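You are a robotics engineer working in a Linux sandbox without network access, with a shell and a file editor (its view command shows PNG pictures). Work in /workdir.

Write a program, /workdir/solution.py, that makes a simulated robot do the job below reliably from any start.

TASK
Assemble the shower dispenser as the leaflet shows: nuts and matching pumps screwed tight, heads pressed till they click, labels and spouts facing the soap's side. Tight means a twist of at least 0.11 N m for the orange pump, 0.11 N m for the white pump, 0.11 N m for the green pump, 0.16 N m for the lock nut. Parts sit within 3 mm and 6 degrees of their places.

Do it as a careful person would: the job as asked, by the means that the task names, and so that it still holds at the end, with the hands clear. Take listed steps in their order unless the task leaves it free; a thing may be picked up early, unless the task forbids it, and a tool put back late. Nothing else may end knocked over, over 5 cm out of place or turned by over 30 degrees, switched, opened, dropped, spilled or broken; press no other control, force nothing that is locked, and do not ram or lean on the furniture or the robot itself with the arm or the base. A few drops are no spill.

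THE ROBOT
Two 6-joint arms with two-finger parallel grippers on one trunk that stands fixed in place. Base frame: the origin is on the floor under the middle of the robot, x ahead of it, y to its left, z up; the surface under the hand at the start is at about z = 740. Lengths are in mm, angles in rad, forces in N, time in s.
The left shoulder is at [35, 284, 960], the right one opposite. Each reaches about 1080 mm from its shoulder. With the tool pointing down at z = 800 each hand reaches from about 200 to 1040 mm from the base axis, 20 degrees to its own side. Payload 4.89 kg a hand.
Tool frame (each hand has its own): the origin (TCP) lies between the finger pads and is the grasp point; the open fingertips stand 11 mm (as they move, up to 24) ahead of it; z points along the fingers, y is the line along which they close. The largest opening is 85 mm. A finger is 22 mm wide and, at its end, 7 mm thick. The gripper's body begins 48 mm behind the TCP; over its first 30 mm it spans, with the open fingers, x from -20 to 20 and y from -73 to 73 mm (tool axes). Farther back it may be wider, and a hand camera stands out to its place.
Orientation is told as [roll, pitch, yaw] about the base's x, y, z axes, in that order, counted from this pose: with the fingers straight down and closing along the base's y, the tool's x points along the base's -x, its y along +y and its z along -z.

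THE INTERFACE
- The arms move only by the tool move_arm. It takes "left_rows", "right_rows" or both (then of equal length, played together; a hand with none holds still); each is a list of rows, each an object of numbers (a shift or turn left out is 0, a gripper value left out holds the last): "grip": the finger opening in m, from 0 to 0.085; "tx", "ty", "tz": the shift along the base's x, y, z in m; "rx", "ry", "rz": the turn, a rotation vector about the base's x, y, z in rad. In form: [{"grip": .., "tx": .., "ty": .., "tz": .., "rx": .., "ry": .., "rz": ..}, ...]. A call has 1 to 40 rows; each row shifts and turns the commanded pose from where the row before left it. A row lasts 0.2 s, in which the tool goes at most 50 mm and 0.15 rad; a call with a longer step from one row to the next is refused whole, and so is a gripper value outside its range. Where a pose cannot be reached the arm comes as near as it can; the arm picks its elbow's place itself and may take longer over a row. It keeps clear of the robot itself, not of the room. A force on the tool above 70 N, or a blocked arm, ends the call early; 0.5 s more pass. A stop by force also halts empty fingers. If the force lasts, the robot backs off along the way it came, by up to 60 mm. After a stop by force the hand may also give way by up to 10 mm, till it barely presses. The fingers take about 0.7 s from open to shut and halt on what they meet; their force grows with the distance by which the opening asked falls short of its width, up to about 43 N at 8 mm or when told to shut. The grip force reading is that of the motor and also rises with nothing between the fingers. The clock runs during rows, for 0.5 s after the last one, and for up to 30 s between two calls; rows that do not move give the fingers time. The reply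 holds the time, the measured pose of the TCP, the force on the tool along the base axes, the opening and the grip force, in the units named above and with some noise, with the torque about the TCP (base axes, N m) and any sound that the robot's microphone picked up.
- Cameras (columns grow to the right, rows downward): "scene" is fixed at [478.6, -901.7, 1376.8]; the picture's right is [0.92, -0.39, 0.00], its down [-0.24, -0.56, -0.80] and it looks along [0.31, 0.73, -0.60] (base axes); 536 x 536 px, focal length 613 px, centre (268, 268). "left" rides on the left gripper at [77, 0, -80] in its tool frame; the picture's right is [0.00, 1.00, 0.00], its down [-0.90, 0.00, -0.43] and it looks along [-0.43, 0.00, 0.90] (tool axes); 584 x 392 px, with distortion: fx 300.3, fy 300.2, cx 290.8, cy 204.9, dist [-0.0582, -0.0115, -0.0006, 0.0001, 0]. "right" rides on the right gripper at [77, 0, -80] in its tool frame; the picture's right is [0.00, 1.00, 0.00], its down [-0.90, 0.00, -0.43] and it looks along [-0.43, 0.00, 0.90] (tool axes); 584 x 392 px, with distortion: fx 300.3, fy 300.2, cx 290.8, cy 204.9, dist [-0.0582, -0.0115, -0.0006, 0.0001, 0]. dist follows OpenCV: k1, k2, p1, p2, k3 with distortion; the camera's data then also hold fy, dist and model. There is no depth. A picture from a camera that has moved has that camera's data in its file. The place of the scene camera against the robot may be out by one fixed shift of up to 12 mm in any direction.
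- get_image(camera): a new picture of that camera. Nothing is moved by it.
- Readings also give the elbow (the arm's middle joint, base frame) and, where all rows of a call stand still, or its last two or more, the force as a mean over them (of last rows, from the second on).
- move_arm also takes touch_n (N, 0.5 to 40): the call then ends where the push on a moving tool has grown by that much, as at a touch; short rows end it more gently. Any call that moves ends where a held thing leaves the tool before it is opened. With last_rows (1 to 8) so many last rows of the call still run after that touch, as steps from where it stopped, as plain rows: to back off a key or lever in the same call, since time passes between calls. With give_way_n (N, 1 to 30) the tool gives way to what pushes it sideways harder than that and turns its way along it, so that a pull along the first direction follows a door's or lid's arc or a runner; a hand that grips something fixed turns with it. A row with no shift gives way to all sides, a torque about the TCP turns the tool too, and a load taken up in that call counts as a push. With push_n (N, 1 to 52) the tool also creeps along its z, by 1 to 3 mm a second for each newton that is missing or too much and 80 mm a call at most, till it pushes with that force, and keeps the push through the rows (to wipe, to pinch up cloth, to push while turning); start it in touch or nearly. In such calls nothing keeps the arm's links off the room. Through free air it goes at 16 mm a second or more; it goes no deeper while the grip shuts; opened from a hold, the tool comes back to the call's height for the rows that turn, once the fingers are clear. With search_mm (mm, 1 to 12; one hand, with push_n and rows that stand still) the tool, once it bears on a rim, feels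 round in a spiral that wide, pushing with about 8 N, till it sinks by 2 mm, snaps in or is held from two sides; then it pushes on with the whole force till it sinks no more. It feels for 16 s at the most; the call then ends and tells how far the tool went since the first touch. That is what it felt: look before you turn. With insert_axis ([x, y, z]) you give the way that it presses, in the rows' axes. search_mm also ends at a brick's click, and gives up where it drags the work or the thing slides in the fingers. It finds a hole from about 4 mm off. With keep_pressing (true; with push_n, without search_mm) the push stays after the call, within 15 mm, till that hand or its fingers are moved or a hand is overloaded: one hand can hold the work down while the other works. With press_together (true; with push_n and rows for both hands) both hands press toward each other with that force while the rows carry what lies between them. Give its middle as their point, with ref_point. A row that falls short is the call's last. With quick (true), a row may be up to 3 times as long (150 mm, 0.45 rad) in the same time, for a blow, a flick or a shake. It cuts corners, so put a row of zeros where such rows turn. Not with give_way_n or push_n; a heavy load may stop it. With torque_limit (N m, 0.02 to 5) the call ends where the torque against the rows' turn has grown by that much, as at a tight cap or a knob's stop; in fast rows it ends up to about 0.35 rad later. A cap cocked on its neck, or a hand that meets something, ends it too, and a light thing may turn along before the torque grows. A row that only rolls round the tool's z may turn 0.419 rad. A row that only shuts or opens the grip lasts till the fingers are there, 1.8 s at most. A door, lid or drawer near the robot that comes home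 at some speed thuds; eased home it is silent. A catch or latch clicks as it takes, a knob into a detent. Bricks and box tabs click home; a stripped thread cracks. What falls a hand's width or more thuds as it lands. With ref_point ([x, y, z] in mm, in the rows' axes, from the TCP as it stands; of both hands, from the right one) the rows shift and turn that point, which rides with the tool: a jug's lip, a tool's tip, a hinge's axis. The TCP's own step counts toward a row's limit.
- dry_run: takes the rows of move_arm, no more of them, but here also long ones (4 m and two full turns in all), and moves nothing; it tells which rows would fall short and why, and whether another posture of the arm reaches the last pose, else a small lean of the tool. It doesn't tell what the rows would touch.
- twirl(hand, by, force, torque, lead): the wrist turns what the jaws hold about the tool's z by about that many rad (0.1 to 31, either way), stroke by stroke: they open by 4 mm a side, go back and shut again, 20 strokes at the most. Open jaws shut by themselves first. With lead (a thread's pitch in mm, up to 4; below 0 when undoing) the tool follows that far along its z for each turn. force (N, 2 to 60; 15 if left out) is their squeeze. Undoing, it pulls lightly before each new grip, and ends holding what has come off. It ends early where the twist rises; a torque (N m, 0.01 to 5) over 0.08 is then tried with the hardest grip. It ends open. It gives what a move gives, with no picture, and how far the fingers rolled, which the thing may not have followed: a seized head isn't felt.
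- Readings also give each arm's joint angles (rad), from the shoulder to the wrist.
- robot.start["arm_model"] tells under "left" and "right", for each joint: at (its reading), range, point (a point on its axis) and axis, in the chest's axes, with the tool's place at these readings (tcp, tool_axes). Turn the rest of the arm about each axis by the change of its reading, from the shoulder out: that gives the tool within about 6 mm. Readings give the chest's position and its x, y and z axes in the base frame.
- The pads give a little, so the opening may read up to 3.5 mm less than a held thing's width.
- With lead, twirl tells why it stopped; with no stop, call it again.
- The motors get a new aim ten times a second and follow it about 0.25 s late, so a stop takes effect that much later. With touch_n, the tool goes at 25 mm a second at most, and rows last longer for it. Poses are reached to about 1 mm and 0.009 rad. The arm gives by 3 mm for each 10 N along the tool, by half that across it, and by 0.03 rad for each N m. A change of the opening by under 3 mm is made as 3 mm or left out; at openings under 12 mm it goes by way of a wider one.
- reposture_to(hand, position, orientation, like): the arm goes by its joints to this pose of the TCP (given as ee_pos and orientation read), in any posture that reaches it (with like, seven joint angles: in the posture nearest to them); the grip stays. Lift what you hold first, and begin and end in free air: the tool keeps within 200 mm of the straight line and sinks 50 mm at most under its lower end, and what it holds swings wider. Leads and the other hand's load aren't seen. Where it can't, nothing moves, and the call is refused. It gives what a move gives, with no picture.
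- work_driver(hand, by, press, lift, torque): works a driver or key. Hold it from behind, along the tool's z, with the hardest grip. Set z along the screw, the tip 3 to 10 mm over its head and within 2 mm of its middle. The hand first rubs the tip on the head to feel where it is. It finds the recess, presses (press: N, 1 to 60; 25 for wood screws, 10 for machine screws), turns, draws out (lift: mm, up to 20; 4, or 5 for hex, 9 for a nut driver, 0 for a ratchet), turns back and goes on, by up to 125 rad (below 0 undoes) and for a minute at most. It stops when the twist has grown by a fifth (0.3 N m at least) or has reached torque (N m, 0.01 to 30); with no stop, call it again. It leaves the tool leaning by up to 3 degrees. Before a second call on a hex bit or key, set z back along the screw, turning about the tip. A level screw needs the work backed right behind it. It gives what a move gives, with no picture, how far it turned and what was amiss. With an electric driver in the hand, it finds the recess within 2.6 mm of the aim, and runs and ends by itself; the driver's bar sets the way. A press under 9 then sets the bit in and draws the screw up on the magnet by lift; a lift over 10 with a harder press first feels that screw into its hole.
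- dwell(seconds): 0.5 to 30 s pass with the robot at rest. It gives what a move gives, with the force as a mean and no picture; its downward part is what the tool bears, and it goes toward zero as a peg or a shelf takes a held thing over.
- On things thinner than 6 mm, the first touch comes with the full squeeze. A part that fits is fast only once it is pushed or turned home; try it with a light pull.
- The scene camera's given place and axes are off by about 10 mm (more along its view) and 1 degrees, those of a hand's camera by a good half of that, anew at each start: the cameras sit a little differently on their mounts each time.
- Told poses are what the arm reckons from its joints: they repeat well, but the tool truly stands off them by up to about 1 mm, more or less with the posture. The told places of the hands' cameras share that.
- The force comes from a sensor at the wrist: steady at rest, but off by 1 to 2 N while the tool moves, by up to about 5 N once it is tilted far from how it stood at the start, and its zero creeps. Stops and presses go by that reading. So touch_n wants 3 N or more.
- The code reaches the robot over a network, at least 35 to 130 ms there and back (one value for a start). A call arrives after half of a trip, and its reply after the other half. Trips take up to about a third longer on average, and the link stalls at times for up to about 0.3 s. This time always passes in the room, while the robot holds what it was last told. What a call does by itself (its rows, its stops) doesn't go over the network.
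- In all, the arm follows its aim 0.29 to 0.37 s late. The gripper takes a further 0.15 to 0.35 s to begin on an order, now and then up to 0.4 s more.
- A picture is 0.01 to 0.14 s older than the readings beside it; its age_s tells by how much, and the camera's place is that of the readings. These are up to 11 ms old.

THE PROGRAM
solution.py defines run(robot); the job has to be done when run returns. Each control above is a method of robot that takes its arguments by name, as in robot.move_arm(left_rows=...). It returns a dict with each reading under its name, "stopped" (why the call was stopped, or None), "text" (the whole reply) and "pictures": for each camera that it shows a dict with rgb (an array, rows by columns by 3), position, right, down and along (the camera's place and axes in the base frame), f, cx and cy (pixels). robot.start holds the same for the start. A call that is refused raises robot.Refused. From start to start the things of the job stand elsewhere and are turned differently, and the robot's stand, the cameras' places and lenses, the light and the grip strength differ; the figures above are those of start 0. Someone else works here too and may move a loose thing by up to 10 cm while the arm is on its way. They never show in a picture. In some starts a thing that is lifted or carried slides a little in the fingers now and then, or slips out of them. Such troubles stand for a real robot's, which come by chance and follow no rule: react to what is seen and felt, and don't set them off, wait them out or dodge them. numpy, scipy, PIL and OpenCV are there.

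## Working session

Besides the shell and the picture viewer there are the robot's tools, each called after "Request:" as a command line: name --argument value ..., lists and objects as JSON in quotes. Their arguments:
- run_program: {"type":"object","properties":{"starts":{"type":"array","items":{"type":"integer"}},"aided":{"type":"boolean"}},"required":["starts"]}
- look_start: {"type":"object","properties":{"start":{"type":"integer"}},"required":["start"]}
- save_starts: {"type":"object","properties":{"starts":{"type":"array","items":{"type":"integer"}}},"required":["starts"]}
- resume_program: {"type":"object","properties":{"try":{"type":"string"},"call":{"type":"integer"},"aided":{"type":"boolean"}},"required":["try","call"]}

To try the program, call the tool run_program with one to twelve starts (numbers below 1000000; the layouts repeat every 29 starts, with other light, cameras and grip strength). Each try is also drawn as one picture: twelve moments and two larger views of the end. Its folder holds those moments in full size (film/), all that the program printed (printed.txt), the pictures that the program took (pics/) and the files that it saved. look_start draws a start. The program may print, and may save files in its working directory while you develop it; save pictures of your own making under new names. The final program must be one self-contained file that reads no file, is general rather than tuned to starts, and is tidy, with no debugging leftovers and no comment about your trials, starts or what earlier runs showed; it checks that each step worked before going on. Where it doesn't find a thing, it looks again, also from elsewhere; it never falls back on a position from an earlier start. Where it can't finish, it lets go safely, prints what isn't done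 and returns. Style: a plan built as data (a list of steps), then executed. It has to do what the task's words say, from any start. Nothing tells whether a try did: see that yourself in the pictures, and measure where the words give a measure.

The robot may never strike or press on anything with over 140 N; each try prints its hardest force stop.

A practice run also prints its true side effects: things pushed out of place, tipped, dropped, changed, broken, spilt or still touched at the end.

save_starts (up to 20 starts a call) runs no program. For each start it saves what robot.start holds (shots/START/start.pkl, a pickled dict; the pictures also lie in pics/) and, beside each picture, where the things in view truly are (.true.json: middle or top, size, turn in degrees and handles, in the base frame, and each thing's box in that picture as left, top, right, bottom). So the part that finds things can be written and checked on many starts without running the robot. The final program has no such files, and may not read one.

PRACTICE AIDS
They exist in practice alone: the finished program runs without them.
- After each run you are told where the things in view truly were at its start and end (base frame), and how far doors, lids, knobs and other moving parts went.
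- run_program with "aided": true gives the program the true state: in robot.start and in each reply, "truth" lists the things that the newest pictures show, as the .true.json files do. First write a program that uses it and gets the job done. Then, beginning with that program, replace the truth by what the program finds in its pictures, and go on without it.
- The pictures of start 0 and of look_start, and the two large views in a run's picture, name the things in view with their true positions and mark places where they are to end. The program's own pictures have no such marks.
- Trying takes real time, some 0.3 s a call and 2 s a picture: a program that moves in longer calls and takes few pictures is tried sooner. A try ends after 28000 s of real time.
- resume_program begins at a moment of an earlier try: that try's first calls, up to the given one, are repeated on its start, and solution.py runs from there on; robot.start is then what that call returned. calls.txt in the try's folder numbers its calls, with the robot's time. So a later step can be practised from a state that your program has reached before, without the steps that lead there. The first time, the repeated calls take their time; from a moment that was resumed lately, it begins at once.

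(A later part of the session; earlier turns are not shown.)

```bash
cd /workdir; wc -l src/*.py dev/*.py; cat mk.sh; cat src/a_geom.py src/b_kin.py
```

```text
    91 src/a_geom.py
    98 src/b_kin.py
    87 src/c_solid.py
    54 src/d_parts.py
   196 src/e_view.py
    79 src/f_calib.py
   110 src/g_world.py
   152 src/g_z_find.py
   123 src/h_hand.py
   114 src/i_plan.py
   157 src/k_job.py
    54 dev/aided.py
    61 dev/ba0.py
    64 dev/ba1.py
    38 dev/base0.py
    20 dev/cam.py
    25 dev/common.py
    24 dev/fing.py
    18 dev/fing2.py
    13 dev/g2.py
    64 dev/gather.py
     7 dev/lib.py
    43 dev/meas.py
    19 dev/mont.py
    28 dev/offline.py
    10 dev/ortho.py
    13 dev/show.py
     8 dev/tcal.py
    20 dev/tfind.py
     9 dev/tkin.py
    20 dev/tplan.py
    14 dev/truth.py
    17 dev/tsph.py
    89 dev/tune.py
    75 dev/tunelib.py
    16 dev/x1.py
     8 dev/x2.py
     6 dev/x3.py
    23 dev/x4.py
  2067 total
#!/bin/bash
cd /workdir; cat src/*.py "$@" > solution.py; python -m py_compile solution.py
"""Assembles the shower dispenser of the leaflet with two arms and their hand cameras.

Lengths are in mm, angles in rad, forces in N. A pose is a 4 x 4 matrix in the base frame.
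"""
import itertools
from dataclasses import dataclass, field

import cv2
import numpy as np
from scipy import ndimage
from scipy.optimize import least_squares
from scipy.spatial import ConvexHull
from scipy.spatial.transform import Rotation

HANDS = ("left", "right")
TABLE = 740.0
OPEN = 85.0
UP = np.array([0.0, 0.0, 1.0])


class Failed(Exception):
    """A step did not work."""


# ---------------------------------------------------------------- poses

def shift(x=0.0, y=0.0, z=0.0):
    pose = np.eye(4)
    pose[:3, 3] = x, y, z
    return pose


def turn(x=0.0, y=0.0, z=0.0):
    """The pose that turns by the rotation vector (x, y, z)."""
    pose = np.eye(4)
    pose[:3, :3] = cv2.Rodrigues(np.array([x, y, z], float))[0]
    return pose


def inverse(pose):
    result = np.eye(4)
    result[:3, :3] = pose[:3, :3].T
    result[:3, 3] = -pose[:3, :3].T @ pose[:3, 3]
    return result


def carry(pose, points):
    return np.asarray(points, float) @ pose[:3, :3].T + pose[:3, 3]


def carry_spheres(poses, spheres):
    """The spheres (x, y, z, radius) at each of these poses."""
    poses = np.asarray(poses).reshape(-1, 4, 4)
    centres = spheres[:, :3] @ poses[:, :3, :3].transpose(0, 2, 1) + poses[:, None, :3, 3]
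    return np.concatenate([centres, np.broadcast_to(spheres[:, 3:], (*centres.shape[:2], 1))], 2)


def rotation_between(start, end):
    return Rotation.from_matrix(end[:3, :3] @ start[:3, :3].T).as_rotvec()


def distance(a, b):
    return float(np.linalg.norm(a[:3, 3] - b[:3, 3]))


def yaw_of(pose):
    return float(np.arctan2(pose[1, 0], pose[0, 0]))


def wrap(angle):
    return (angle + np.pi) % (2 * np.pi) - np.pi


def unit(vectors):
    vectors = np.asarray(vectors, float)
    return vectors / np.maximum(np.linalg.norm(vectors, axis=-1, keepdims=True), 1e-9)


def between(start, end, share):
    pose = turn(*rotation_between(start, end) * share) @ start
    pose[:3, 3] = start[:3, 3] + (end - start)[:3, 3] * share
    return pose


def line(start, end, step=20.0, angle=0.1):
    """Poses along the straight line from start (left out) to end."""
    count = int(max(distance(start, end) / step, np.linalg.norm(rotation_between(start, end)) / angle)) + 1
    return [between(start, end, number / count) for number in range(1, count + 1)]


DOWN = turn(y=np.pi)  # the tool at orientation [0, 0, 0]


# ---------------------------------------------------------------- the arms' kinematics

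class Kinematics:
    """One arm with its elbow up. Its joints: heading, shoulder, elbow, pitch, swing, roll."""

    def __init__(self, model, chest):
        points = np.array(model["point"]) + chest
        lateral = unit(model["axis"][1])
        self.base = points[0]
        self.offset = (points[5] - points[0]) @ lateral
        self.upper_offset = (points[1] - points[0]) @ lateral
        self.fore_offset = (points[3] - points[0]) @ lateral
        self.upper = np.linalg.norm(np.cross(points[3] - points[1], lateral))
        self.fore = np.linalg.norm(np.cross(points[4] - points[3], lateral))
        wrist = np.array(model["axis"][5])
        self.link = abs((points[6] - points[5]) @ wrist)
        self.hand = np.linalg.norm(np.cross(np.array(model["tcp"]) + chest - points[5], wrist))
        self.roll_limit = model["range"][6][1] - 0.08

    def joints(self, poses):
        """Joint angles for a stack of tool poses, and which poses are well within reach."""
        poses = np.asarray(poses).reshape(-1, 4, 4)
        along = poses[:, :3, 2]
        wrist = poses[:, :3, 3] - self.hand * along - self.base
        radius = np.sqrt(np.maximum(wrist[:, 0] ** 2 + wrist[:, 1] ** 2 - self.offset ** 2, 1.0))
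        heading = np.arctan2(wrist[:, 1], wrist[:, 0]) - np.arctan2(self.offset, radius)
        forward, lateral = self._plane(heading)
        link = unit(np.cross(along, lateral))
        pitch = np.arctan2(link[:, 2], (link * forward).sum(1))
        swing = np.arcsin(np.clip((along * lateral).sum(1), -1, 1))
        out, up = radius - self.link * np.cos(pitch), wrist[:, 2] - self.link * np.sin(pitch)
        cosine = (out ** 2 + up ** 2 - self.upper ** 2 - self.fore ** 2) / (2 * self.upper * self.fore)
        elbow = np.arccos(np.clip(cosine, -1, 1))
        shoulder = np.arctan2(out, up) - np.arctan2(self.fore * np.sin(elbow),
                                                    self.upper + self.fore * np.cos(elbow))
        roll = np.arctan2((poses[:, :3, 1] * link).sum(1), -(poses[:, :3, 0] * link).sum(1))
        fine = ((elbow > 0.22) & (elbow < 2.65) & (abs(swing) < 1.15) & (abs(roll) < self.roll_limit)
                & (pitch > -1.0) & (pitch < 1.5))
        return np.stack([heading, shoulder, elbow, pitch, swing, roll], 1), fine

    def poses(self, joints):
        return self._chain(joints)[0]

    def within_reach(self, pose):
        """The pose, drawn toward the arm's base as far as it takes."""
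        inward = unit((self.base - pose[:3, 3]) * (1, 1, 0))
        tries = [shift(*inward * step) @ pose for step in range(0, 200, 4)]
        return tries[self.joints(tries)[1].argmax()]

    def sweep(self, start, end):
        """Poses from start (left out) to end, a row apart, along which all joints turn evenly."""
        ends = self.joints([start, end])[0]
        path = self.poses(np.linspace(*ends, 41))
        moves = np.linalg.norm(np.diff(path[:, :3, 3], axis=0), axis=1)
        turns = [np.linalg.norm(rotation_between(a, b)) for a, b in zip(path, path[1:])]
        count = int(np.ceil(40 * max(moves.max() / 40, max(turns) / 0.135)))
        return list(self.poses(np.linspace(*ends, max(count, 1) + 1))[1:-1]) + [end]

    def bulk(self, joints):
        """Spheres that cover the arm from shoulder to flange: centres per posture, and radii."""
        _, ends = self._chain(joints)
        centres, radii = [], []
        for start, end, radius, count in ends:
            for share in np.linspace(0, 1, count):
                centres.append(start + (end - start) * share)
                radii.append(radius)
        return np.stack(centres, 1), np.array(radii)

    @staticmethod
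    def _plane(heading):
        cos, sin, zero = np.cos(heading), np.sin(heading), np.zeros_like(heading)
        return np.stack([cos, sin, zero], 1), np.stack([-sin, cos, zero], 1)

    def _chain(self, joints):
        heading, shoulder, elbow, pitch, swing, roll = np.asarray(joints).reshape(-1, 6).T
        forward, lateral = self._plane(heading)

        def sloped(angle):
            return forward * np.sin(angle)[:, None] + UP * np.cos(angle)[:, None]

        knee = self.base + self.upper * sloped(shoulder)
        tip = knee + self.fore * sloped(shoulder + elbow)
        link = sloped(np.pi / 2 - pitch)
        wrist = tip + self.offset * lateral + self.link * link
        along = np.cross(lateral, link) * np.cos(swing)[:, None] + lateral * np.sin(swing)[:, None]
        side = np.cross(link, along)
        poses = np.tile(np.eye(4), (len(heading), 1, 1))
        poses[:, :3, 1] = side * np.cos(roll)[:, None] + link * np.sin(roll)[:, None]
        poses[:, :3, 2] = along
        poses[:, :3, 0] = np.cross(poses[:, :3, 1], along)
        poses[:, :3, 3] = wrist + self.hand * along
        inward = np.sign(self.offset) * lateral
        upper, fore, outer = (lateral * o for o in (self.upper_offset, self.fore_offset, self.offset))
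        return poses, [(self.base + upper, knee + upper, 62, 7), (knee + fore, tip + fore, 48, 8),
                       (tip + fore - 25 * inward, tip + outer, 46, 4),
                       (tip + outer - 25 * link, wrist, 46, 4), (wrist - 25 * along, wrist + 100 * along, 45, 5)]
```

```bash
cd /workdir; cat src/c_solid.py src/d_parts.py
```

```text
# ---------------------------------------------------------------- shapes

FAR = 25.0  # larger gaps are all alike


def outline(length, width, corner, z, x=0.0, y=0.0):
    """A closed rectangle with round corners, level at height z."""
    points = []
    for quarter, (sx, sy) in enumerate(((1, 1), (-1, 1), (-1, -1), (1, -1))):
        for angle in (quarter + np.linspace(0, 1, 7 if corner else 1)) * np.pi / 2:
            points.append((x + sx * (length / 2 - corner) + corner * np.cos(angle),
                           y + sy * (width / 2 - corner) + corner * np.sin(angle), z))
    return np.array(points + points[:1])


def ring(diameter, z, x=0.0, y=0.0):
    return outline(diameter, diameter, diameter / 2, z, x, y)


class Solid:
    """An upright block with round corners and, by `edge`, a rounded top and bottom."""

    def __init__(self, length, width, bottom, top, corner=0.0, edge=0.0, x=0.0, y=0.0, colour=None, traced=True):
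        self.middle = np.array([x, y, (bottom + top) / 2])
        self.half = np.array([length, width, top - bottom]) / 2
        self.corner, self.colour, self.traced = corner, colour, traced
        layers = []
        for angle in np.linspace(0, np.pi / 2, 4 if edge else 1):
            inset, rise = edge * (1 - np.cos(angle)), edge * (1 - np.sin(angle))
            for z in (bottom + rise, top - rise):
                layers.append(outline(length - 2 * inset, width - 2 * inset, max(corner - inset, 0), z, x, y))
        self.points = np.unique(np.vstack(layers).round(4), axis=0)
        self.faces = np.unique(ConvexHull(self.points).equations.round(3), axis=0)

    def gap(self, points):
        """The signed distance of points, given in the solid's frame."""
        def outside(a, b):
            return np.hypot(a.clip(0), b.clip(0)) + np.maximum(a, b).clip(max=0)

        x, y, z = np.moveaxis(abs(points - self.middle) - self.half, -1, 0)
        return outside(outside(x + self.corner, y + self.corner) - self.corner, z)

    def hides(self, eye, points):
        """Which points lie behind or inside this solid as seen from the eye."""
        rays = points - eye
        radius = np.linalg.norm(self.half)
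        near = np.flatnonzero(np.linalg.norm(np.cross(unit(rays), self.middle - eye), axis=1) < radius)
        hidden = np.zeros(len(points), bool)
        if len(near):
            speed = rays[near] @ self.faces[:, :3].T
            speed[abs(speed) < 1e-9] = 1e-9
            time = -(self.faces[:, :3] @ eye + self.faces[:, 3] + 0.35) / speed
            enter = np.where(speed < 0, time, 0).max(1)
            hidden[near] = enter < np.where(speed > 0, time, 1).min(1).clip(max=1)
        return hidden


def cylinder(diameter, bottom, top, **more):
    return Solid(diameter, diameter, bottom, top, corner=diameter / 2, **more)


class Shape:
    """Solids, and the curves on them that show as edges besides their outlines."""

    def __init__(self, solids, curves=()):
        self.solids, self.curves = solids, curves
        points = np.vstack([solid.points for solid in solids])
        self.low, self.high = points.min(0), points.max(0)
        self.middle = (self.low + self.high) / 2
        grids = [np.stack(np.meshgrid(*[np.linspace(m - h, m + h, int(h / 7) + 2) for m, h in zip(s.middle, s.half)]),
                          -1).reshape(-1, 3) for s in solids]
        self.spheres = np.pad(np.vstack(grids), ((0, 0), (0, 1)))

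    def gaps(self, pose, spheres):
        """How far each sphere is from the shape at this pose; FAR where it is nowhere near."""
        gaps = np.full(len(spheres), FAR)
        corners = carry(pose, list(itertools.product(*zip(self.low, self.high))))
        near = np.arange(len(spheres))
        for axis in (1, 0, 2):
            at, reach = spheres[near, axis], spheres[near, 3] + FAR
            near = near[(at > corners[:, axis].min() - reach) & (at < corners[:, axis].max() + reach)]
        if len(near):
            local = carry(inverse(pose), spheres[near, :3])
            gaps[near] = np.min([solid.gap(local) for solid in self.solids], 0) - spheres[near, 3]
        return gaps


# The rack's frame: x along the pockets, the tray toward -y, the origin on the table under the middle pocket.
PITCH, POST, FLOOR, TRAY = 72.0, 126.0, 6.0, -66.0
SHOULDER, BOTTLE_TOP, STUD_TOP, BAR_THICKNESS = 100.0, 126.0, 125.3, 5.0
COLLAR = 14.2  # the radius of a pump's collar


def rack_shape():
    solids = [Solid(280, 66, 0, 5.5, y=2.4, colour="steel", traced=False),
              Solid(99.7, 69, 0, 5.5, y=-65.1, colour="steel", traced=False),
              Solid(280, 1.8, 5.5, 65.6, y=34.7, traced=False)]
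    rim = [(140, 33.8), (140, -30.6), (49.8, -30.6), (49.8, -99.6), (0, -99.6)]
    lip = [(12, 28.1), (38.5, 28.1), (38.5, -28.1), (12, -28.1), (12, -31.1), (41.5, -31.1), (41.5, 31.1), (12, 31.1)]
    curves = [outline(280, 1.8, 0, 65.6, y=34.7), outline(200.4, 56.4, 0, 21.1)]
    for side in (-1, 1):
        solids += [cylinder(11.5, 5.5, 106.5, x=side * POST), cylinder(5.8, 106.5, STUD_TOP, x=side * POST),
                   Solid(200.4, 3, 5.5, 21.1, y=side * 26.7, traced=False),
                   Solid(3, 62.2, 5.5, 12.1, x=side * 40, y=TRAY, traced=False)]
        curves += [np.array([(side * 140, 33.8, 65.6)] + [(side * x, y, 5.5) for x, y in rim]),
                   np.array([(side * x, TRAY + y, 12.1) for x, y in lip + lip[:1]]),
                   outline(15.6, 50.4, 0, 21.1, side * PITCH / 2)]
    for x in (-PITCH, 0, PITCH):
        curves.append(outline(50.4, 50.4, 0, 21.1, x))
        solids += [Solid(3, 50.4, 5.5, 21.1, x=x + side * 26.7, traced=False) for side in (-1, 1)]
    return Shape(solids, curves)


def bottle_shape(colour):
    """The label is on the face toward -y."""
    return Shape([Solid(47.2, 47.2, 0, SHOULDER, corner=4.5, edge=3, colour=colour),
                  cylinder(22, SHOULDER, BOTTLE_TOP, colour=colour)], [ring(16.5, BOTTLE_TOP), ring(22, BOTTLE_TOP)])


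def pump_shape(colour):
    """The origin is the middle of the collar, the stem points along z."""
    return Shape([cylinder(2 * COLLAR, -8.9, 8.9, edge=1, colour=colour), cylinder(13.6, 8.9, 17, colour=colour),
                  cylinder(7.5, 17, 25.7, edge=1.5, colour=colour), cylinder(10, -25, -8.9, colour="white"),
                  cylinder(5, -71, -25, colour="white")])


RACK = rack_shape()
BAR = Shape([Solid(279.5, 39.6, 0, BAR_THICKNESS, corner=8, colour="black")],
            [ring(25.3, BAR_THICKNESS, x) for x in (-PITCH, 0, PITCH)]
            + [ring(7.8, BAR_THICKNESS, x) for x in (-POST, POST)])
BAR_REST = Shape([Solid(85, 14, 0, 12)] + [Solid(11, 60, 0, 12, x=x) for x in (-37, 37)])
NUT = Shape([cylinder(23.5, 0, 14, colour="steel", traced=False)], [ring(22.8, 14), ring(6, 14)])
HEAD = Shape([cylinder(23.8, 11, 20.8, edge=1.5, colour="black"), cylinder(16.5, 0, 11, colour="black"),
              Solid(6.8, 21.6, 13.2, 20, corner=1, edge=1, y=-18.8, colour="black")])  # the spout points to -y
DISH = Shape([Solid(74.2, 53.6, 3, 16, corner=8, colour="teal"), Solid(70, 50, 0, 3, corner=6, traced=False)],
             [outline(69, 48.5, 5.5, 16)])
SOAP = Shape([Solid(60.8, 39.2, 0, 21.5, corner=5.8, edge=4, colour="pink")])
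HOLDER = Shape([Solid(189.5, 46.5, 69, 74, corner=6, colour="wood"), Solid(189.5, 69.5, 0, 6.5, corner=2, colour="wood")]
               + [Solid(7.5, 46.5, 6.5, 69, x=x) for x in (-90, 90)], [ring(14, 74, x) for x in (-60, 0, 60)])
```

```bash
cd /workdir; cat src/e_view.py src/f_calib.py
```

```text
# ---------------------------------------------------------------- pictures

EDGE_WEIGHT = 0.3  # neighbouring edge points err alike, so each counts for less than one


def fingertip(opening):
    """How far the fingertips stand ahead of the TCP at this opening."""
    return np.sqrt(57.5 ** 2 - (opening / 2 - 5.5) ** 2) - 33.0


def finger_hulls(opening):
    """Convex pieces of both fingers in the tool frame."""
    inner, tip = opening / 2, fingertip(opening)
    pieces = [[(11, inner, tip), (11, inner + 7, tip), (11, inner, tip - 38), (11, inner + 7, tip - 38)],
              [(8, inner + 7, tip - 3), (8, inner + 14, tip - 14), (8, inner + 7, tip - 40), (8, inner + 18, tip - 40)],
              [(20, inner + 2, tip - 40), (20, inner + 18, tip - 35), (20, 76, -46), (20, 76, -80), (20, 10, -80)]]
    return [np.array([(sx * x, sy * y, z) for x, y, z in piece for sx in (1, -1)])
            for piece in pieces for sy in (1, -1)]


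class View:
    """A picture from a hand camera. `mount` corrects the camera's told place on the hand."""

    def __init__(self, picture, tool, opening, mount, offset=0.0):
        self.rgb = picture["rgb"]
        self.smooth = cv2.GaussianBlur(self.rgb.astype(np.float32), (0, 0), 0.7)
        self.size = np.array(self.rgb.shape[1::-1])
        self.focal = np.array([picture["f"], picture.get("fy", picture["f"])])
        self.centre = np.array([picture["cx"], picture["cy"]]) - 0.5
        self.lens = np.array(picture.get("dist", np.zeros(5)), float)
        self.told = shift(*np.array(picture["position"]) + offset)
        axes = np.stack([picture[axis] for axis in ("right", "down", "along")], 1)
        self.told[:3, :3] = Rotation.from_matrix(axes).as_matrix()
        self.tool, self.opening = tool, opening
        self.remount(mount)

    def remount(self, mount):
        self.pose = self.told @ mount
        self.eye = self.pose[:3, 3]
        fingers = np.zeros(self.rgb.shape[:2], np.uint8)
        for hull in finger_hulls(self.opening):
            dense = (hull[:, None] + (hull[None] - hull[:, None]) * np.linspace(0, 1, 9)[:, None, None, None])
            pixels = self.project(carry(self.tool, dense.reshape(-1, 3)))
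            cv2.fillConvexPoly(fingers, cv2.convexHull(pixels.round().astype(np.int32)), 1)
        self.free = cv2.dilate(fingers, np.ones((7, 7), np.uint8)) == 0
        self.free[[0, 1, -2, -1]] = self.free[:, [0, 1, -2, -1]] = False

    def project(self, points, pose=None):
        pose = self.pose if pose is None else pose
        local = (points - pose[:3, 3]) @ pose[:3, :3]
        flat = local[..., :2] / np.maximum(local[..., 2:], 1.0)
        x, y = np.moveaxis(flat / np.maximum(np.linalg.norm(flat, axis=-1, keepdims=True) / 1.6, 1), -1, 0)
        k1, k2, p1, p2, k3 = self.lens
        square = x * x + y * y
        gain = 1 + square * (k1 + square * (k2 + square * k3))
        bent = np.stack([x * gain + 2 * p1 * x * y + p2 * (square + 2 * x * x),
                         y * gain + 2 * p2 * x * y + p1 * (square + 2 * y * y)], -1)
        return bent * self.focal + self.centre

    def rays(self, pixels):
        """Directions through these pixels in the camera's frame."""
        bent = ((np.asarray(pixels, float) - self.centre) / self.focal).reshape(-1, 1, 2)
        flat = cv2.undistortPoints(bent, np.eye(3), self.lens).reshape(-1, 2)
        return np.c_[flat, np.ones(len(flat))]

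    def index(self, pixels):
        """Rows and columns of these pixels; those outside fall on the border, which is never free."""
        whole = np.clip(pixels.round().astype(int), 0, self.size - 1)
        return whole[..., 1], whole[..., 0]

    def contrast(self, pixels, normals, offsets, image=None):
        """How sharply the colour changes along each normal, at these offsets from each pixel."""
        image = self.smooth if image is None else image
        along = pixels[:, None] + normals[:, None] * offsets[None, :, None]
        tangents = normals[:, None, ::-1] * (1, -1)
        change = 0
        for side, sign in itertools.product((-1, 0, 1), (-1, 1)):
            at = (along + side * tangents + sign * 0.7 * normals[:, None]).astype(np.float32)
            change = change + sign * cv2.remap(image, at, None, cv2.INTER_CUBIC, borderMode=cv2.BORDER_REPLICATE)
        return np.linalg.norm(change, axis=-1) / 4.2


def trace(view, shape, pose, spacing=3.0):
    """Points along the edges that the shape would show, and the edges' directions there."""
    curves = [carry(pose, curve) for curve in shape.curves]
    for solid in shape.solids:
        if solid.traced:
            points = carry(pose, solid.points)
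            local = (points - view.eye) @ view.pose[:3, :3]
            flat = local[:, :2] / np.maximum(local[:, 2:], 1.0)
            order = cv2.convexHull(flat.astype(np.float32), returnPoints=False).ravel()
            curves.append(points[np.r_[order, order[0]]])
    points, directions = [], []
    for curve in curves:
        steps = np.diff(curve, axis=0)
        rays = unit(curve - view.eye)
        run = np.r_[0, np.cumsum(np.linalg.norm(np.diff(rays, axis=0), axis=1) * view.focal[0] + 1e-9)]
        stations = np.arange(spacing / 2, run[-1], spacing)
        piece = np.searchsorted(run, stations) - 1
        points.append(curve[piece] + steps[piece] * ((stations - run[piece]) / np.diff(run)[piece])[:, None])
        directions.append(unit(steps[piece]))
    return np.vstack(points), np.vstack(directions)


def in_sight(view, points, bodies):
    """Which points are in the picture and hidden neither by the fingers nor by these (shape, pose) pairs."""
    seen = view.free[view.index(view.project(points))]
    for shape, pose in bodies:
        back = inverse(pose)
        eye, local = carry(back, view.eye), carry(back, points)
        for solid in shape.solids:
            seen[seen] = ~solid.hides(eye, local[seen])
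    return seen


def normals_of(view, points, directions):
    tangents = unit(view.project(points + 0.2 * directions) - view.project(points - 0.2 * directions))
    return tangents[:, ::-1] * (1, -1)


def peaks_of(contrast, offsets):
    """Places and weights of the local maxima in each row; the weight is 0 elsewhere."""
    before, here, after = contrast[:, :-2], contrast[:, 1:-1], contrast[:, 2:]
    peak = (here >= before) & (here > after) & (here > 3.0)
    bend = np.minimum(before - 2 * here + after, -1e-6)
    places = offsets[1:-1] + np.clip((before - after) / (2 * bend), -0.5, 0.5) * (offsets[1] - offsets[0])
    return places, peak * here / (here + 12.0)


def best_step(slope, places, weights, offsets, so_far, search):
    """The change of pose that brings most edge points onto peaks, and the share of points that it brings there.

    `slope` tells by how many pixels each point moves for each part of the change.
    """
    rows, starts = np.arange(len(slope)), np.zeros((1, slope.shape[1]))

    def pulls(step, width):
        return weights * np.exp(-0.5 * ((places - (slope @ step)[:, None]) / width) ** 2)

    def refined(step):
        for width in (1.3, 1.0, 1.0, 0.8, 0.7, 0.7):
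            pull = pulls(step, width)
            best = pull.argmax(1)
            weighted = slope * pull[rows, best][:, None] * EDGE_WEIGHT
            step = np.linalg.solve(weighted.T @ slope + np.eye(len(step)), weighted.T @ places[rows, best] - so_far)
        return step

    if search:
        profile = ndimage.gaussian_filter1d(ndimage.maximum_filter1d(weights, 3), 1.5, mode="constant")
        tries = np.vstack([starts, np.random.default_rng(0).normal(size=(1500, slope.shape[1]))])
        some = rows[::len(rows) // 800 + 1]
        columns = ((tries @ slope[some].T - offsets[1]) * 2).round().astype(int).clip(0, profile.shape[1] - 1)
        starts = np.vstack([starts, tries[np.argsort(-profile[some, columns].sum(1))[:8]]])
    step = max(map(refined, starts),
               key=lambda step: EDGE_WEIGHT * pulls(step, 0.7).max(1).sum() - ((so_far + step) ** 2).sum() / 2)
    return step, float((pulls(step, 1.0) > 0.6 * weights.clip(0.3)).any(1).mean())


def fit_edges(shape, pose, views, spread, others=(), frame=None):
    """Lays the shape's edges on those in the pictures.

    `spread` tells how far the pose may be off: three shifts and three turns about the axes of `frame`
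    (the base's at the shape's origin if left out). Returns the pose and the share of edges that were found.
    """
    spread = np.array(spread, float)
    loose = np.flatnonzero(spread)
    frame = shift(*pose[:3, 3]) if frame is None else frame
    total = np.zeros(len(loose))
    start, share = pose, 0.0

    def moved(amounts):
        full = np.zeros(6)
        full[loose] = amounts * spread[loose]
        return frame @ shift(*full[:3]) @ turn(*full[3:]) @ inverse(frame)

    for reach, search in ((16, True), (4, False), (3, False)):
        offsets = np.arange(-reach, reach + 0.1, 0.5)
        slopes, contrasts = [], []
        for view in views:
            points, directions = trace(view, shape, pose)
            seen = in_sight(view, points, [(shape, pose), *others])
            if seen.sum() < 6:
                continue
            points, directions = points[seen], directions[seen]
            pixels, normals = view.project(points), normals_of(view, points, directions)
            slopes.append(np.stack([((view.project(carry(moved(0.01 * e), points)) - pixels) * normals).sum(1) * 100
                                    for e in np.eye(len(loose))], 1))
            contrasts.append(view.contrast(pixels, normals, offsets))
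        if not slopes:
            return pose, 0.0
        step, share = best_step(np.vstack(slopes), *peaks_of(np.vstack(contrasts), offsets), offsets, total, search)
        total += step
        pose = moved(total) @ start
    return pose, share


# ---------------------------------------------------------------- where a hand camera really sits

# Edges of an open finger that show against the room: both ends, y counted from the pad.
FINGER_EDGES = (((10, 1.5, 8.7), (10, 5.5, 8.7)), ((5, 0, 11), (-5, 0, 11)), ((-11, 0, 4), (-11, 0, -22)))


def matched_rays(views):
    """Features seen in two views: the views' numbers and the rays in each."""
    sift, matcher = cv2.SIFT_create(2000, contrastThreshold=0.015), cv2.BFMatcher()
    found = []
    for view in views:
        mask = cv2.erode(view.free.astype(np.uint8), np.ones((25, 25), np.uint8))
        spots, descriptors = sift.detectAndCompute(cv2.cvtColor(view.rgb, cv2.COLOR_RGB2GRAY), mask)
        small = np.array([spot.size < 12 for spot in spots])
        found.append((view.rays(np.array([spot.pt for spot in spots])[small] - 0.25), descriptors[small]))
    pairs = []
    for i, j in itertools.combinations(range(len(views)), 2):
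        back = [match.trainIdx for match in matcher.match(found[j][1], found[i][1])]
        for best, second in matcher.knnMatch(found[i][1], found[j][1], k=2):
            ray_a, ray_b = found[i][0][best.queryIdx], found[j][0][best.trainIdx]
            rides_along = np.linalg.norm(ray_a - ray_b) < 0.03
            if best.distance < 0.75 * second.distance and back[best.trainIdx] == best.queryIdx and not rides_along:
                pairs.append((i, j, ray_a, ray_b))
    return [np.array(column) for column in zip(*pairs)]


def finger_marks(views, camera):
    """Points on the fingers' edges, the pixels at which they show, and the edges' outward normals."""
    view, half = views[0], np.mean([v.opening for v in views]) / 2
    backlit = np.sort([v.smooth for v in views], 0)[-3:].mean(0)
    edges = [carry(view.tool, (np.linspace(*ends, 9) + (0, half, 0)) * (1, side, 1))
             for ends in FINGER_EDGES for side in (1, -1)]
    points = np.vstack(edges)
    normals = normals_of(view, points, np.repeat([unit(edge[-1] - edge[0]) for edge in edges], 9, 0))
    pads = [carry(view.tool, (0, side * (half + 2), -5)) for _ in FINGER_EDGES for side in (1, -1)]
    normals *= np.sign(((view.project(points) - view.project(np.repeat(pads, 9, 0))) * normals).sum(1))[:, None]
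    shifts = np.array(list(itertools.product(np.arange(-16, 16.1, 1.0), repeat=3)))
    pixels = view.project(points - shifts[:, None], camera)
    light = np.log(backlit.mean(2) + 10)
    step = light[view.index(pixels + 3 * normals)] - light[view.index(pixels - 3 * normals)]
    pixels = pixels[np.tanh(step).sum(1).argmax()]
    offsets = np.arange(-6, 6.1, 0.5)
    places, weights = peaks_of(view.contrast(pixels, normals, offsets, backlit), offsets)
    seen = np.median(places[np.arange(len(points)), weights.argmax(1)].reshape(-1, 9), 1)
    return points, pixels + normals * np.repeat(seen, 9)[:, None], normals


def calibrate(views):
    """The mount's error, from features shared by these views and from where the open fingers show."""
    first, second, rays_a, rays_b = matched_rays(views)
    told = np.array([view.told for view in views])
    camera = views[0].tool @ np.mean([inverse(view.tool) @ view.told for view in views], 0)
    points, pixels, normals = finger_marks(views, camera)

    def mount(x):
        return shift(*x[:3]) @ turn(*x[3:] / 1000)

    def errors(x):
        """In pixels: how far matched rays miss each other, and how far the fingers are off."""
        poses = told @ mount(x)
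        a, b = poses[first], poses[second]
        ray_a, ray_b = (np.einsum("nij,nj->ni", p[:, :3, :3], rays) for p, rays in ((a, rays_a), (b, rays_b)))
        base = b[:, :3, 3] - a[:, :3, 3]
        plane_a, plane_b = np.cross(base, ray_b), np.cross(base, ray_a)
        slope = sum((np.einsum("nij,ni->nj", p[:, :3, :2], plane) ** 2).sum(1)
                    for p, plane in ((a, plane_a), (b, plane_b)))
        return (views[0].focal[0] * (ray_a * plane_a).sum(1) / np.sqrt(slope + 1e-9),
                ((views[0].project(points, camera @ mount(x)) - pixels) * normals).sum(1))

    def weighted(x, weights):
        miss, off = errors(x)
        return np.r_[weights * miss, 1.5 * off, x / 10]

    x = least_squares(weighted, np.zeros(6), args=(0.0,), method="lm").x
    for scale in (6, 4, 2, 1, 0.6, 0.4, 0.4):
        x = least_squares(weighted, x, args=(1 / (1 + (errors(x)[0] / scale) ** 2),), method="lm").x
    return mount(x)
```

```bash
cd /workdir; cat src/g_world.py src/g_z_find.py
```

```text
# ---------------------------------------------------------------- the things of the job

@dataclass(eq=False)
class Grasp:
    pose: np.ndarray  # of the tool in the thing's frame
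    width: float
    cost: float

    @property
    def wide(self):
        return min(self.width + 14, OPEN)

    @property
    def loose(self):
        return min(self.width + 8, OPEN)


def grasps(height, width, yaws, depths, tilts=range(-45, 46, 15), x=0.0):
    """Ways to close on a thing at this height, the fingertips reaching past it by one of the depths."""
    return [Grasp(shift(x=x, z=height) @ turn(z=np.radians(yaw)) @ turn(y=np.radians(tilt)) @ DOWN
                  @ shift(z=depth - fingertip(width)), width, 0.1 * rank)
            for yaw in yaws for tilt in tilts for rank, depth in enumerate(depths)]


@dataclass(eq=False)
class Kind:
    name: str
    shape: Shape
    grasps: list = ()
    turns: int = 1  # how many turns about z leave it alike
    entry: float = 0.0  # from how far above its seat it is lowered
    mouth: float = 0.0  # how far above its seat the close fit begins
    drop: float = 0.0  # how far above its seat it may be let go
    lean: float = 1.4  # how far the tool may lean when it seats it
    rest: np.ndarray = field(default_factory=shift)  # how it lies on the table

    def fit(self, pose, views, reach, others):
        """The pose on the table, up to about `reach` from this one, that fits the views best, and how well."""
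        radius = np.linalg.norm(self.shape.high - self.shape.low) / 2
        return fit_edges(self.shape, pose, views, (reach, reach, 0, 0, 0, reach / radius), others)


TALLEST = 190.0
LYING = shift(z=COLLAR) @ turn(y=np.pi / 2)
COLOURS = ("orange", "white", "green")
KINDS = {kind.name: kind for kind in (
    Kind("rack", RACK),
    *(Kind(colour + " bottle", bottle_shape(colour), grasps(90, 47.4, range(0, 360, 90), (14, 9)), entry=75, mouth=16)
      for colour in COLOURS),
    Kind("bar", BAR, grasps(2.5, 39.6, (0, 180), (4.0,), range(-30, 31, 10)), 2, entry=42, mouth=26, drop=3, rest=shift(z=11.5)),
    Kind("bar rest", BAR_REST, turns=2),
    Kind("nut", NUT, grasps(7, 23.5, range(0, 360, 20), (4.5,)), 6, entry=30, mouth=15, lean=0.02),
    *(Kind(colour + " pump", pump_shape(colour), grasps(0, 2 * COLLAR, (0, 180), (10, 7), range(-120, 121, 15)), 24,
           entry=85, mouth=15, rest=LYING) for colour in COLOURS),
    Kind("head", HEAD, grasps(15, 23.8, (45, 60, 75, 90, 105, 120, 135, 225, 240, 255, 270, 285, 300, 315), (8,)),
         entry=25, mouth=10, lean=0.02),
    Kind("dish", DISH, grasps(11, 74.2, (90, 270), (5, 3)) + grasps(11, 53.6, (0, 180), (5,)), 2, entry=25, mouth=7, drop=1.5),
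    Kind("soap", SOAP, grasps(15, 60.8, (90, 270), (4,)) + grasps(15, 39.2, (0, 180), (4,)), 2, entry=30, mouth=14, drop=6),
    Kind("holder", HOLDER, turns=2))}


@dataclass(eq=False)
class Thing:
    kind: Kind
    pose: np.ndarray
    seat: np.ndarray = None  # its pose in the rack's frame, once it is mounted

    @property
    def middle(self):
        return carry(self.pose, self.kind.shape.middle)


class World:
    """What is known to lie on the table."""

    def __init__(self):
        self.things = []
        self.table = []  # points (x, y) that are known to be on the table
        self.wall = (0.0,), (2000.0,)  # for some y, the x at which the stands at the back begin

    def wall_at(self, y):
        return np.interp(y, *self.wall)

    def named(self, name):
        return [thing for thing in self.things if thing.kind.name == name]

    def bodies(self, *skip):
        return [(thing.kind.shape, thing.pose) for thing in self.things if thing not in skip]

    def move_rack(self, pose):
        self.named("rack")[0].pose = pose
        for thing in self.things:
            if thing.seat is not None:
                thing.pose = pose @ thing.seat

    def gaps(self, spheres, *skip):
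        """For each set of spheres, the least distance from the things and the wall."""
        recess = np.clip(0.15 * (spheres[..., 2] - TABLE), 0, 35)
        gaps = self.wall_at(spheres[..., 1]) + recess - spheres[..., 0] - spheres[..., 3]
        low = spheres[..., 2] - spheres[..., 3] < TABLE + TALLEST + FAR
        near = spheres[low]
        gaps[low] = np.min([gaps[low]] + [shape.gaps(pose, near) for shape, pose in self.bodies(*skip)], 0)
        return gaps.min(-1).clip(max=FAR)


def heights(spheres):
    """For each set of spheres, the least distance from the table."""
    return (spheres[..., 2] - spheres[..., 3]).min(-1) - TABLE


# ---------------------------------------------------------------- finding things

CELL = 2.5
WORK_AREA = ((540, 1220), (-800, 560))


def ramp(values, low, high):
    return np.clip((values - low) / (high - low), 0, 1)


def plane(area, height=0.0, cell=CELL):
    x, y = np.meshgrid(*(np.arange(low, high + cell / 2, cell) for low, high in area), indexing="ij")
    return np.stack([x, y, np.full_like(x, TABLE + height)], -1)


def table_colour(views):
    points = plane(((700, 950), (-500, 300)), cell=10)
    return np.median(np.vstack([view.smooth[at][view.free[at]] for view in views
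                                for at in [view.index(view.project(points))]]), 0)


def tints(pixels, wood):
    """How well these pixels match each named colour, judged against the colour of the table."""
    light = np.log((pixels + 8) / (wood + 8))
    red, blue = light[..., 0] - light[..., 1] + 0.19, light[..., 2] - light[..., 1] - 0.27
    level, pale = light.mean(-1), ramp(blue, -0.19, -0.1)
    pink, teal = pale * ramp(red + 0.7 * blue, 0.04, 0.1), pale * ramp(-red, 0.05, 0.13)
    grey = pale * (1 - pink) * (1 - teal)
    return {"orange": ramp(red, 0.29, 0.41), "green": (1 - pale) * ramp(-red, 0.05, 0.17), "pink": pink, "teal": teal,
            "steel": grey, "white": grey * ramp(level, -0.5, -0.15), "black": pale * ramp(-level, 0.2, 0.55)}


def creases(view):
    """Where the brightness changes sharply."""
    light = np.log(view.smooth.mean(2) + 20)
    return ramp(np.hypot(*np.gradient(light)), 0.01, 0.06)


class Finder:
    """Finds things on the table in a set of views. What is known already is masked out."""

    def __init__(self, views, world, area=WORK_AREA):
        self.views, self.world, self.area = views, world, area
        self.maps = [{name: (255 * values).astype(np.uint8)
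                      for name, values in {**tints(view.smooth, view.wood), "wood": creases(view)}.items()}
                     for view in views]
        self.unexplained = [view.free.astype(np.uint8) for view in views]
        for thing in world.things:
            self.mask(thing)

    def mask(self, thing):
        for view, unexplained in zip(self.views, self.unexplained):
            for solid in thing.kind.shape.solids:
                hull = cv2.convexHull(view.project(carry(thing.pose, solid.points)).round().astype(np.int32))
                cv2.fillConvexPoly(unexplained, hull, 0)
                cv2.polylines(unexplained, [hull], True, 0, 3)

    def votes(self, height, colours):
        """For each cell of a level plane, the share of the views in which it has each of these colours."""
        points = plane(self.area, height).astype(np.float32)
        total, count = np.zeros((len(colours), *points.shape[:2]), np.float32), 0.02
        for view, maps, unexplained in zip(self.views, self.maps, self.unexplained):
            at = view.index(view.project(points, view.pose.astype(np.float32)))
            weight = unexplained[at] * (300 / np.linalg.norm(points - view.eye, axis=-1)) ** 3
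            total += [weight * maps[colour][at] / 255 for colour in colours]
            count = count + weight
        return dict(zip(colours, (total / count).astype(np.float32)))

    def guesses(self, kind, rest, number):
        """The poses at which the colours best match a thing that lies so, and how well."""
        solids = [solid for solid in kind.shape.solids if solid.colour]
        parts = sorted({(7 * round(carry(rest, solid.middle)[2] / 7), solid.colour) for solid in solids})
        votes = {height: self.votes(height, [c for h, c in parts if h == height]) for height in dict(parts)}
        radius = CELL * (np.linalg.norm(carry(rest, kind.shape.spheres[:, :3])[:, :2], axis=1).max() // CELL + 5)
        span = 2 * np.pi / (kind.turns if rest[2, 2] > 0.9 else 1)
        yaws = np.linspace(0, span, int(span * radius / 12) + 1, endpoint=False)
        scores = 0
        for height, colour in parts:
            layers = []
            for yaw in yaws:
                local = carry(inverse(shift(z=TABLE) @ turn(z=yaw) @ rest), plane([(-radius, radius)] * 2, height))
                gap = np.min([solid.gap(local) for solid in solids if solid.colour == colour], 0)
                clear = np.min([solid.gap(local) for solid in kind.shape.solids], 0) > 3
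                inside = abs(gap) < 2.5 if colour == "wood" else gap < 0.5
                around = clear & (gap < 11)
                kernel = inside / max(inside.sum(), 1) - around / max(around.sum(), 1)
                layers.append(cv2.filter2D(votes[height][colour], -1, kernel.astype(np.float32)))
            scores = scores + np.array(layers) / len(parts)
        points = plane(self.area)
        best = np.where(points[..., 0] < self.world.wall_at(points[..., 1]) - 10, scores.max(0), 0)
        found = []
        for _ in range(number):
            cell = np.unravel_index(best.argmax(), best.shape)
            found.append((best[cell], shift(*points[cell]) @ turn(z=yaws[scores[:, cell[0], cell[1]].argmax()]) @ rest))
            best[np.linalg.norm(points - points[cell], axis=-1) < 15] = 0
        return found

    def nearest(self, point, number=4):
        """The views that show the point largest."""
        bodies = self.world.bodies()
        views = [view for view in self.views if in_sight(view, np.array([point]), bodies)[0]]
        return sorted(views, key=lambda view: np.linalg.norm(view.eye - point))[:number]

    def find(self, kind, rests):
        """Adds the best match to the world and returns it, if it is good enough."""
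        guesses = [guess for rest in rests for guess in self.guesses(kind, rest, 3)]
        matches = []
        for score, pose in guesses:
            if score > max(0.1, 0.6 * max(score for score, _ in guesses)):
                views = self.nearest(carry(pose, kind.shape.middle))
                pose, share = kind.fit(pose, views, 5.0, self.world.bodies())
                matches.append((share + score / 2, share, pose))
                note("  guess", kind.name, pose[:3, 3].round(), round(score, 2), round(share, 2), len(views))
        if not matches or max(matches, key=lambda match: match[0])[1] < 0.45:
            return None
        thing = Thing(kind, max(matches, key=lambda match: match[0])[2])
        self.world.things.append(thing)
        self.mask(thing)
        return thing

    def wall(self):
        """For each y, the x at which the stands at the back of the table begin."""
        grey = self.votes(0, ["steel"])["steel"] > 0.4
        grey = cv2.morphologyEx(grey.astype(np.uint8), cv2.MORPH_CLOSE, np.ones((3, 3), np.uint8))
        large = cv2.morphologyEx(grey, cv2.MORPH_OPEN, np.ones((30, 64), np.uint8))
        points = plane(self.area)
        behind = points[..., 0] > self.world.named("rack")[0].pose[0, 3] + 90
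        front = np.where(behind & (large > 0), points[..., 0], np.inf).min(0)
        stands = np.isfinite(front) & (front > points[..., 0][behind].min())
        ys = points[0, :, 1]
        if not stands.any():
            return ys, np.full(len(ys), self.area[0][1])
        return ys, ndimage.minimum_filter1d(np.interp(ys, ys[stands], front[stands]), 33)


def label_evidence(thing, views, bodies):
    """For each side of a bottle, how much its middle differs from its upper rim; nan where no view shows it."""
    spots = np.array([(x, -24.3, z) for z in (92, 70, 60, 50, 40, 30) for x in (-13, -10, 10, 13)])
    evidence = np.full(4, np.nan)
    for side in range(4):
        pose = thing.pose @ turn(z=side * np.pi / 2)
        points, differences = carry(pose, spots), []
        for view in views:
            seen = in_sight(view, points, bodies)
            if unit(view.eye - points[0]) @ -pose[:3, 1] > 0.25 and seen[:4].sum() > 1 and seen[4:].sum() > 7:
                light = np.log(view.smooth[view.index(view.project(points))] + 15)
                differences.append((np.median(light[:4][seen[:4]], 0) - np.median(light[4:][seen[4:]], 0)).max())
        if differences:
            evidence[side] = np.median(differences)
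    return evidence
```

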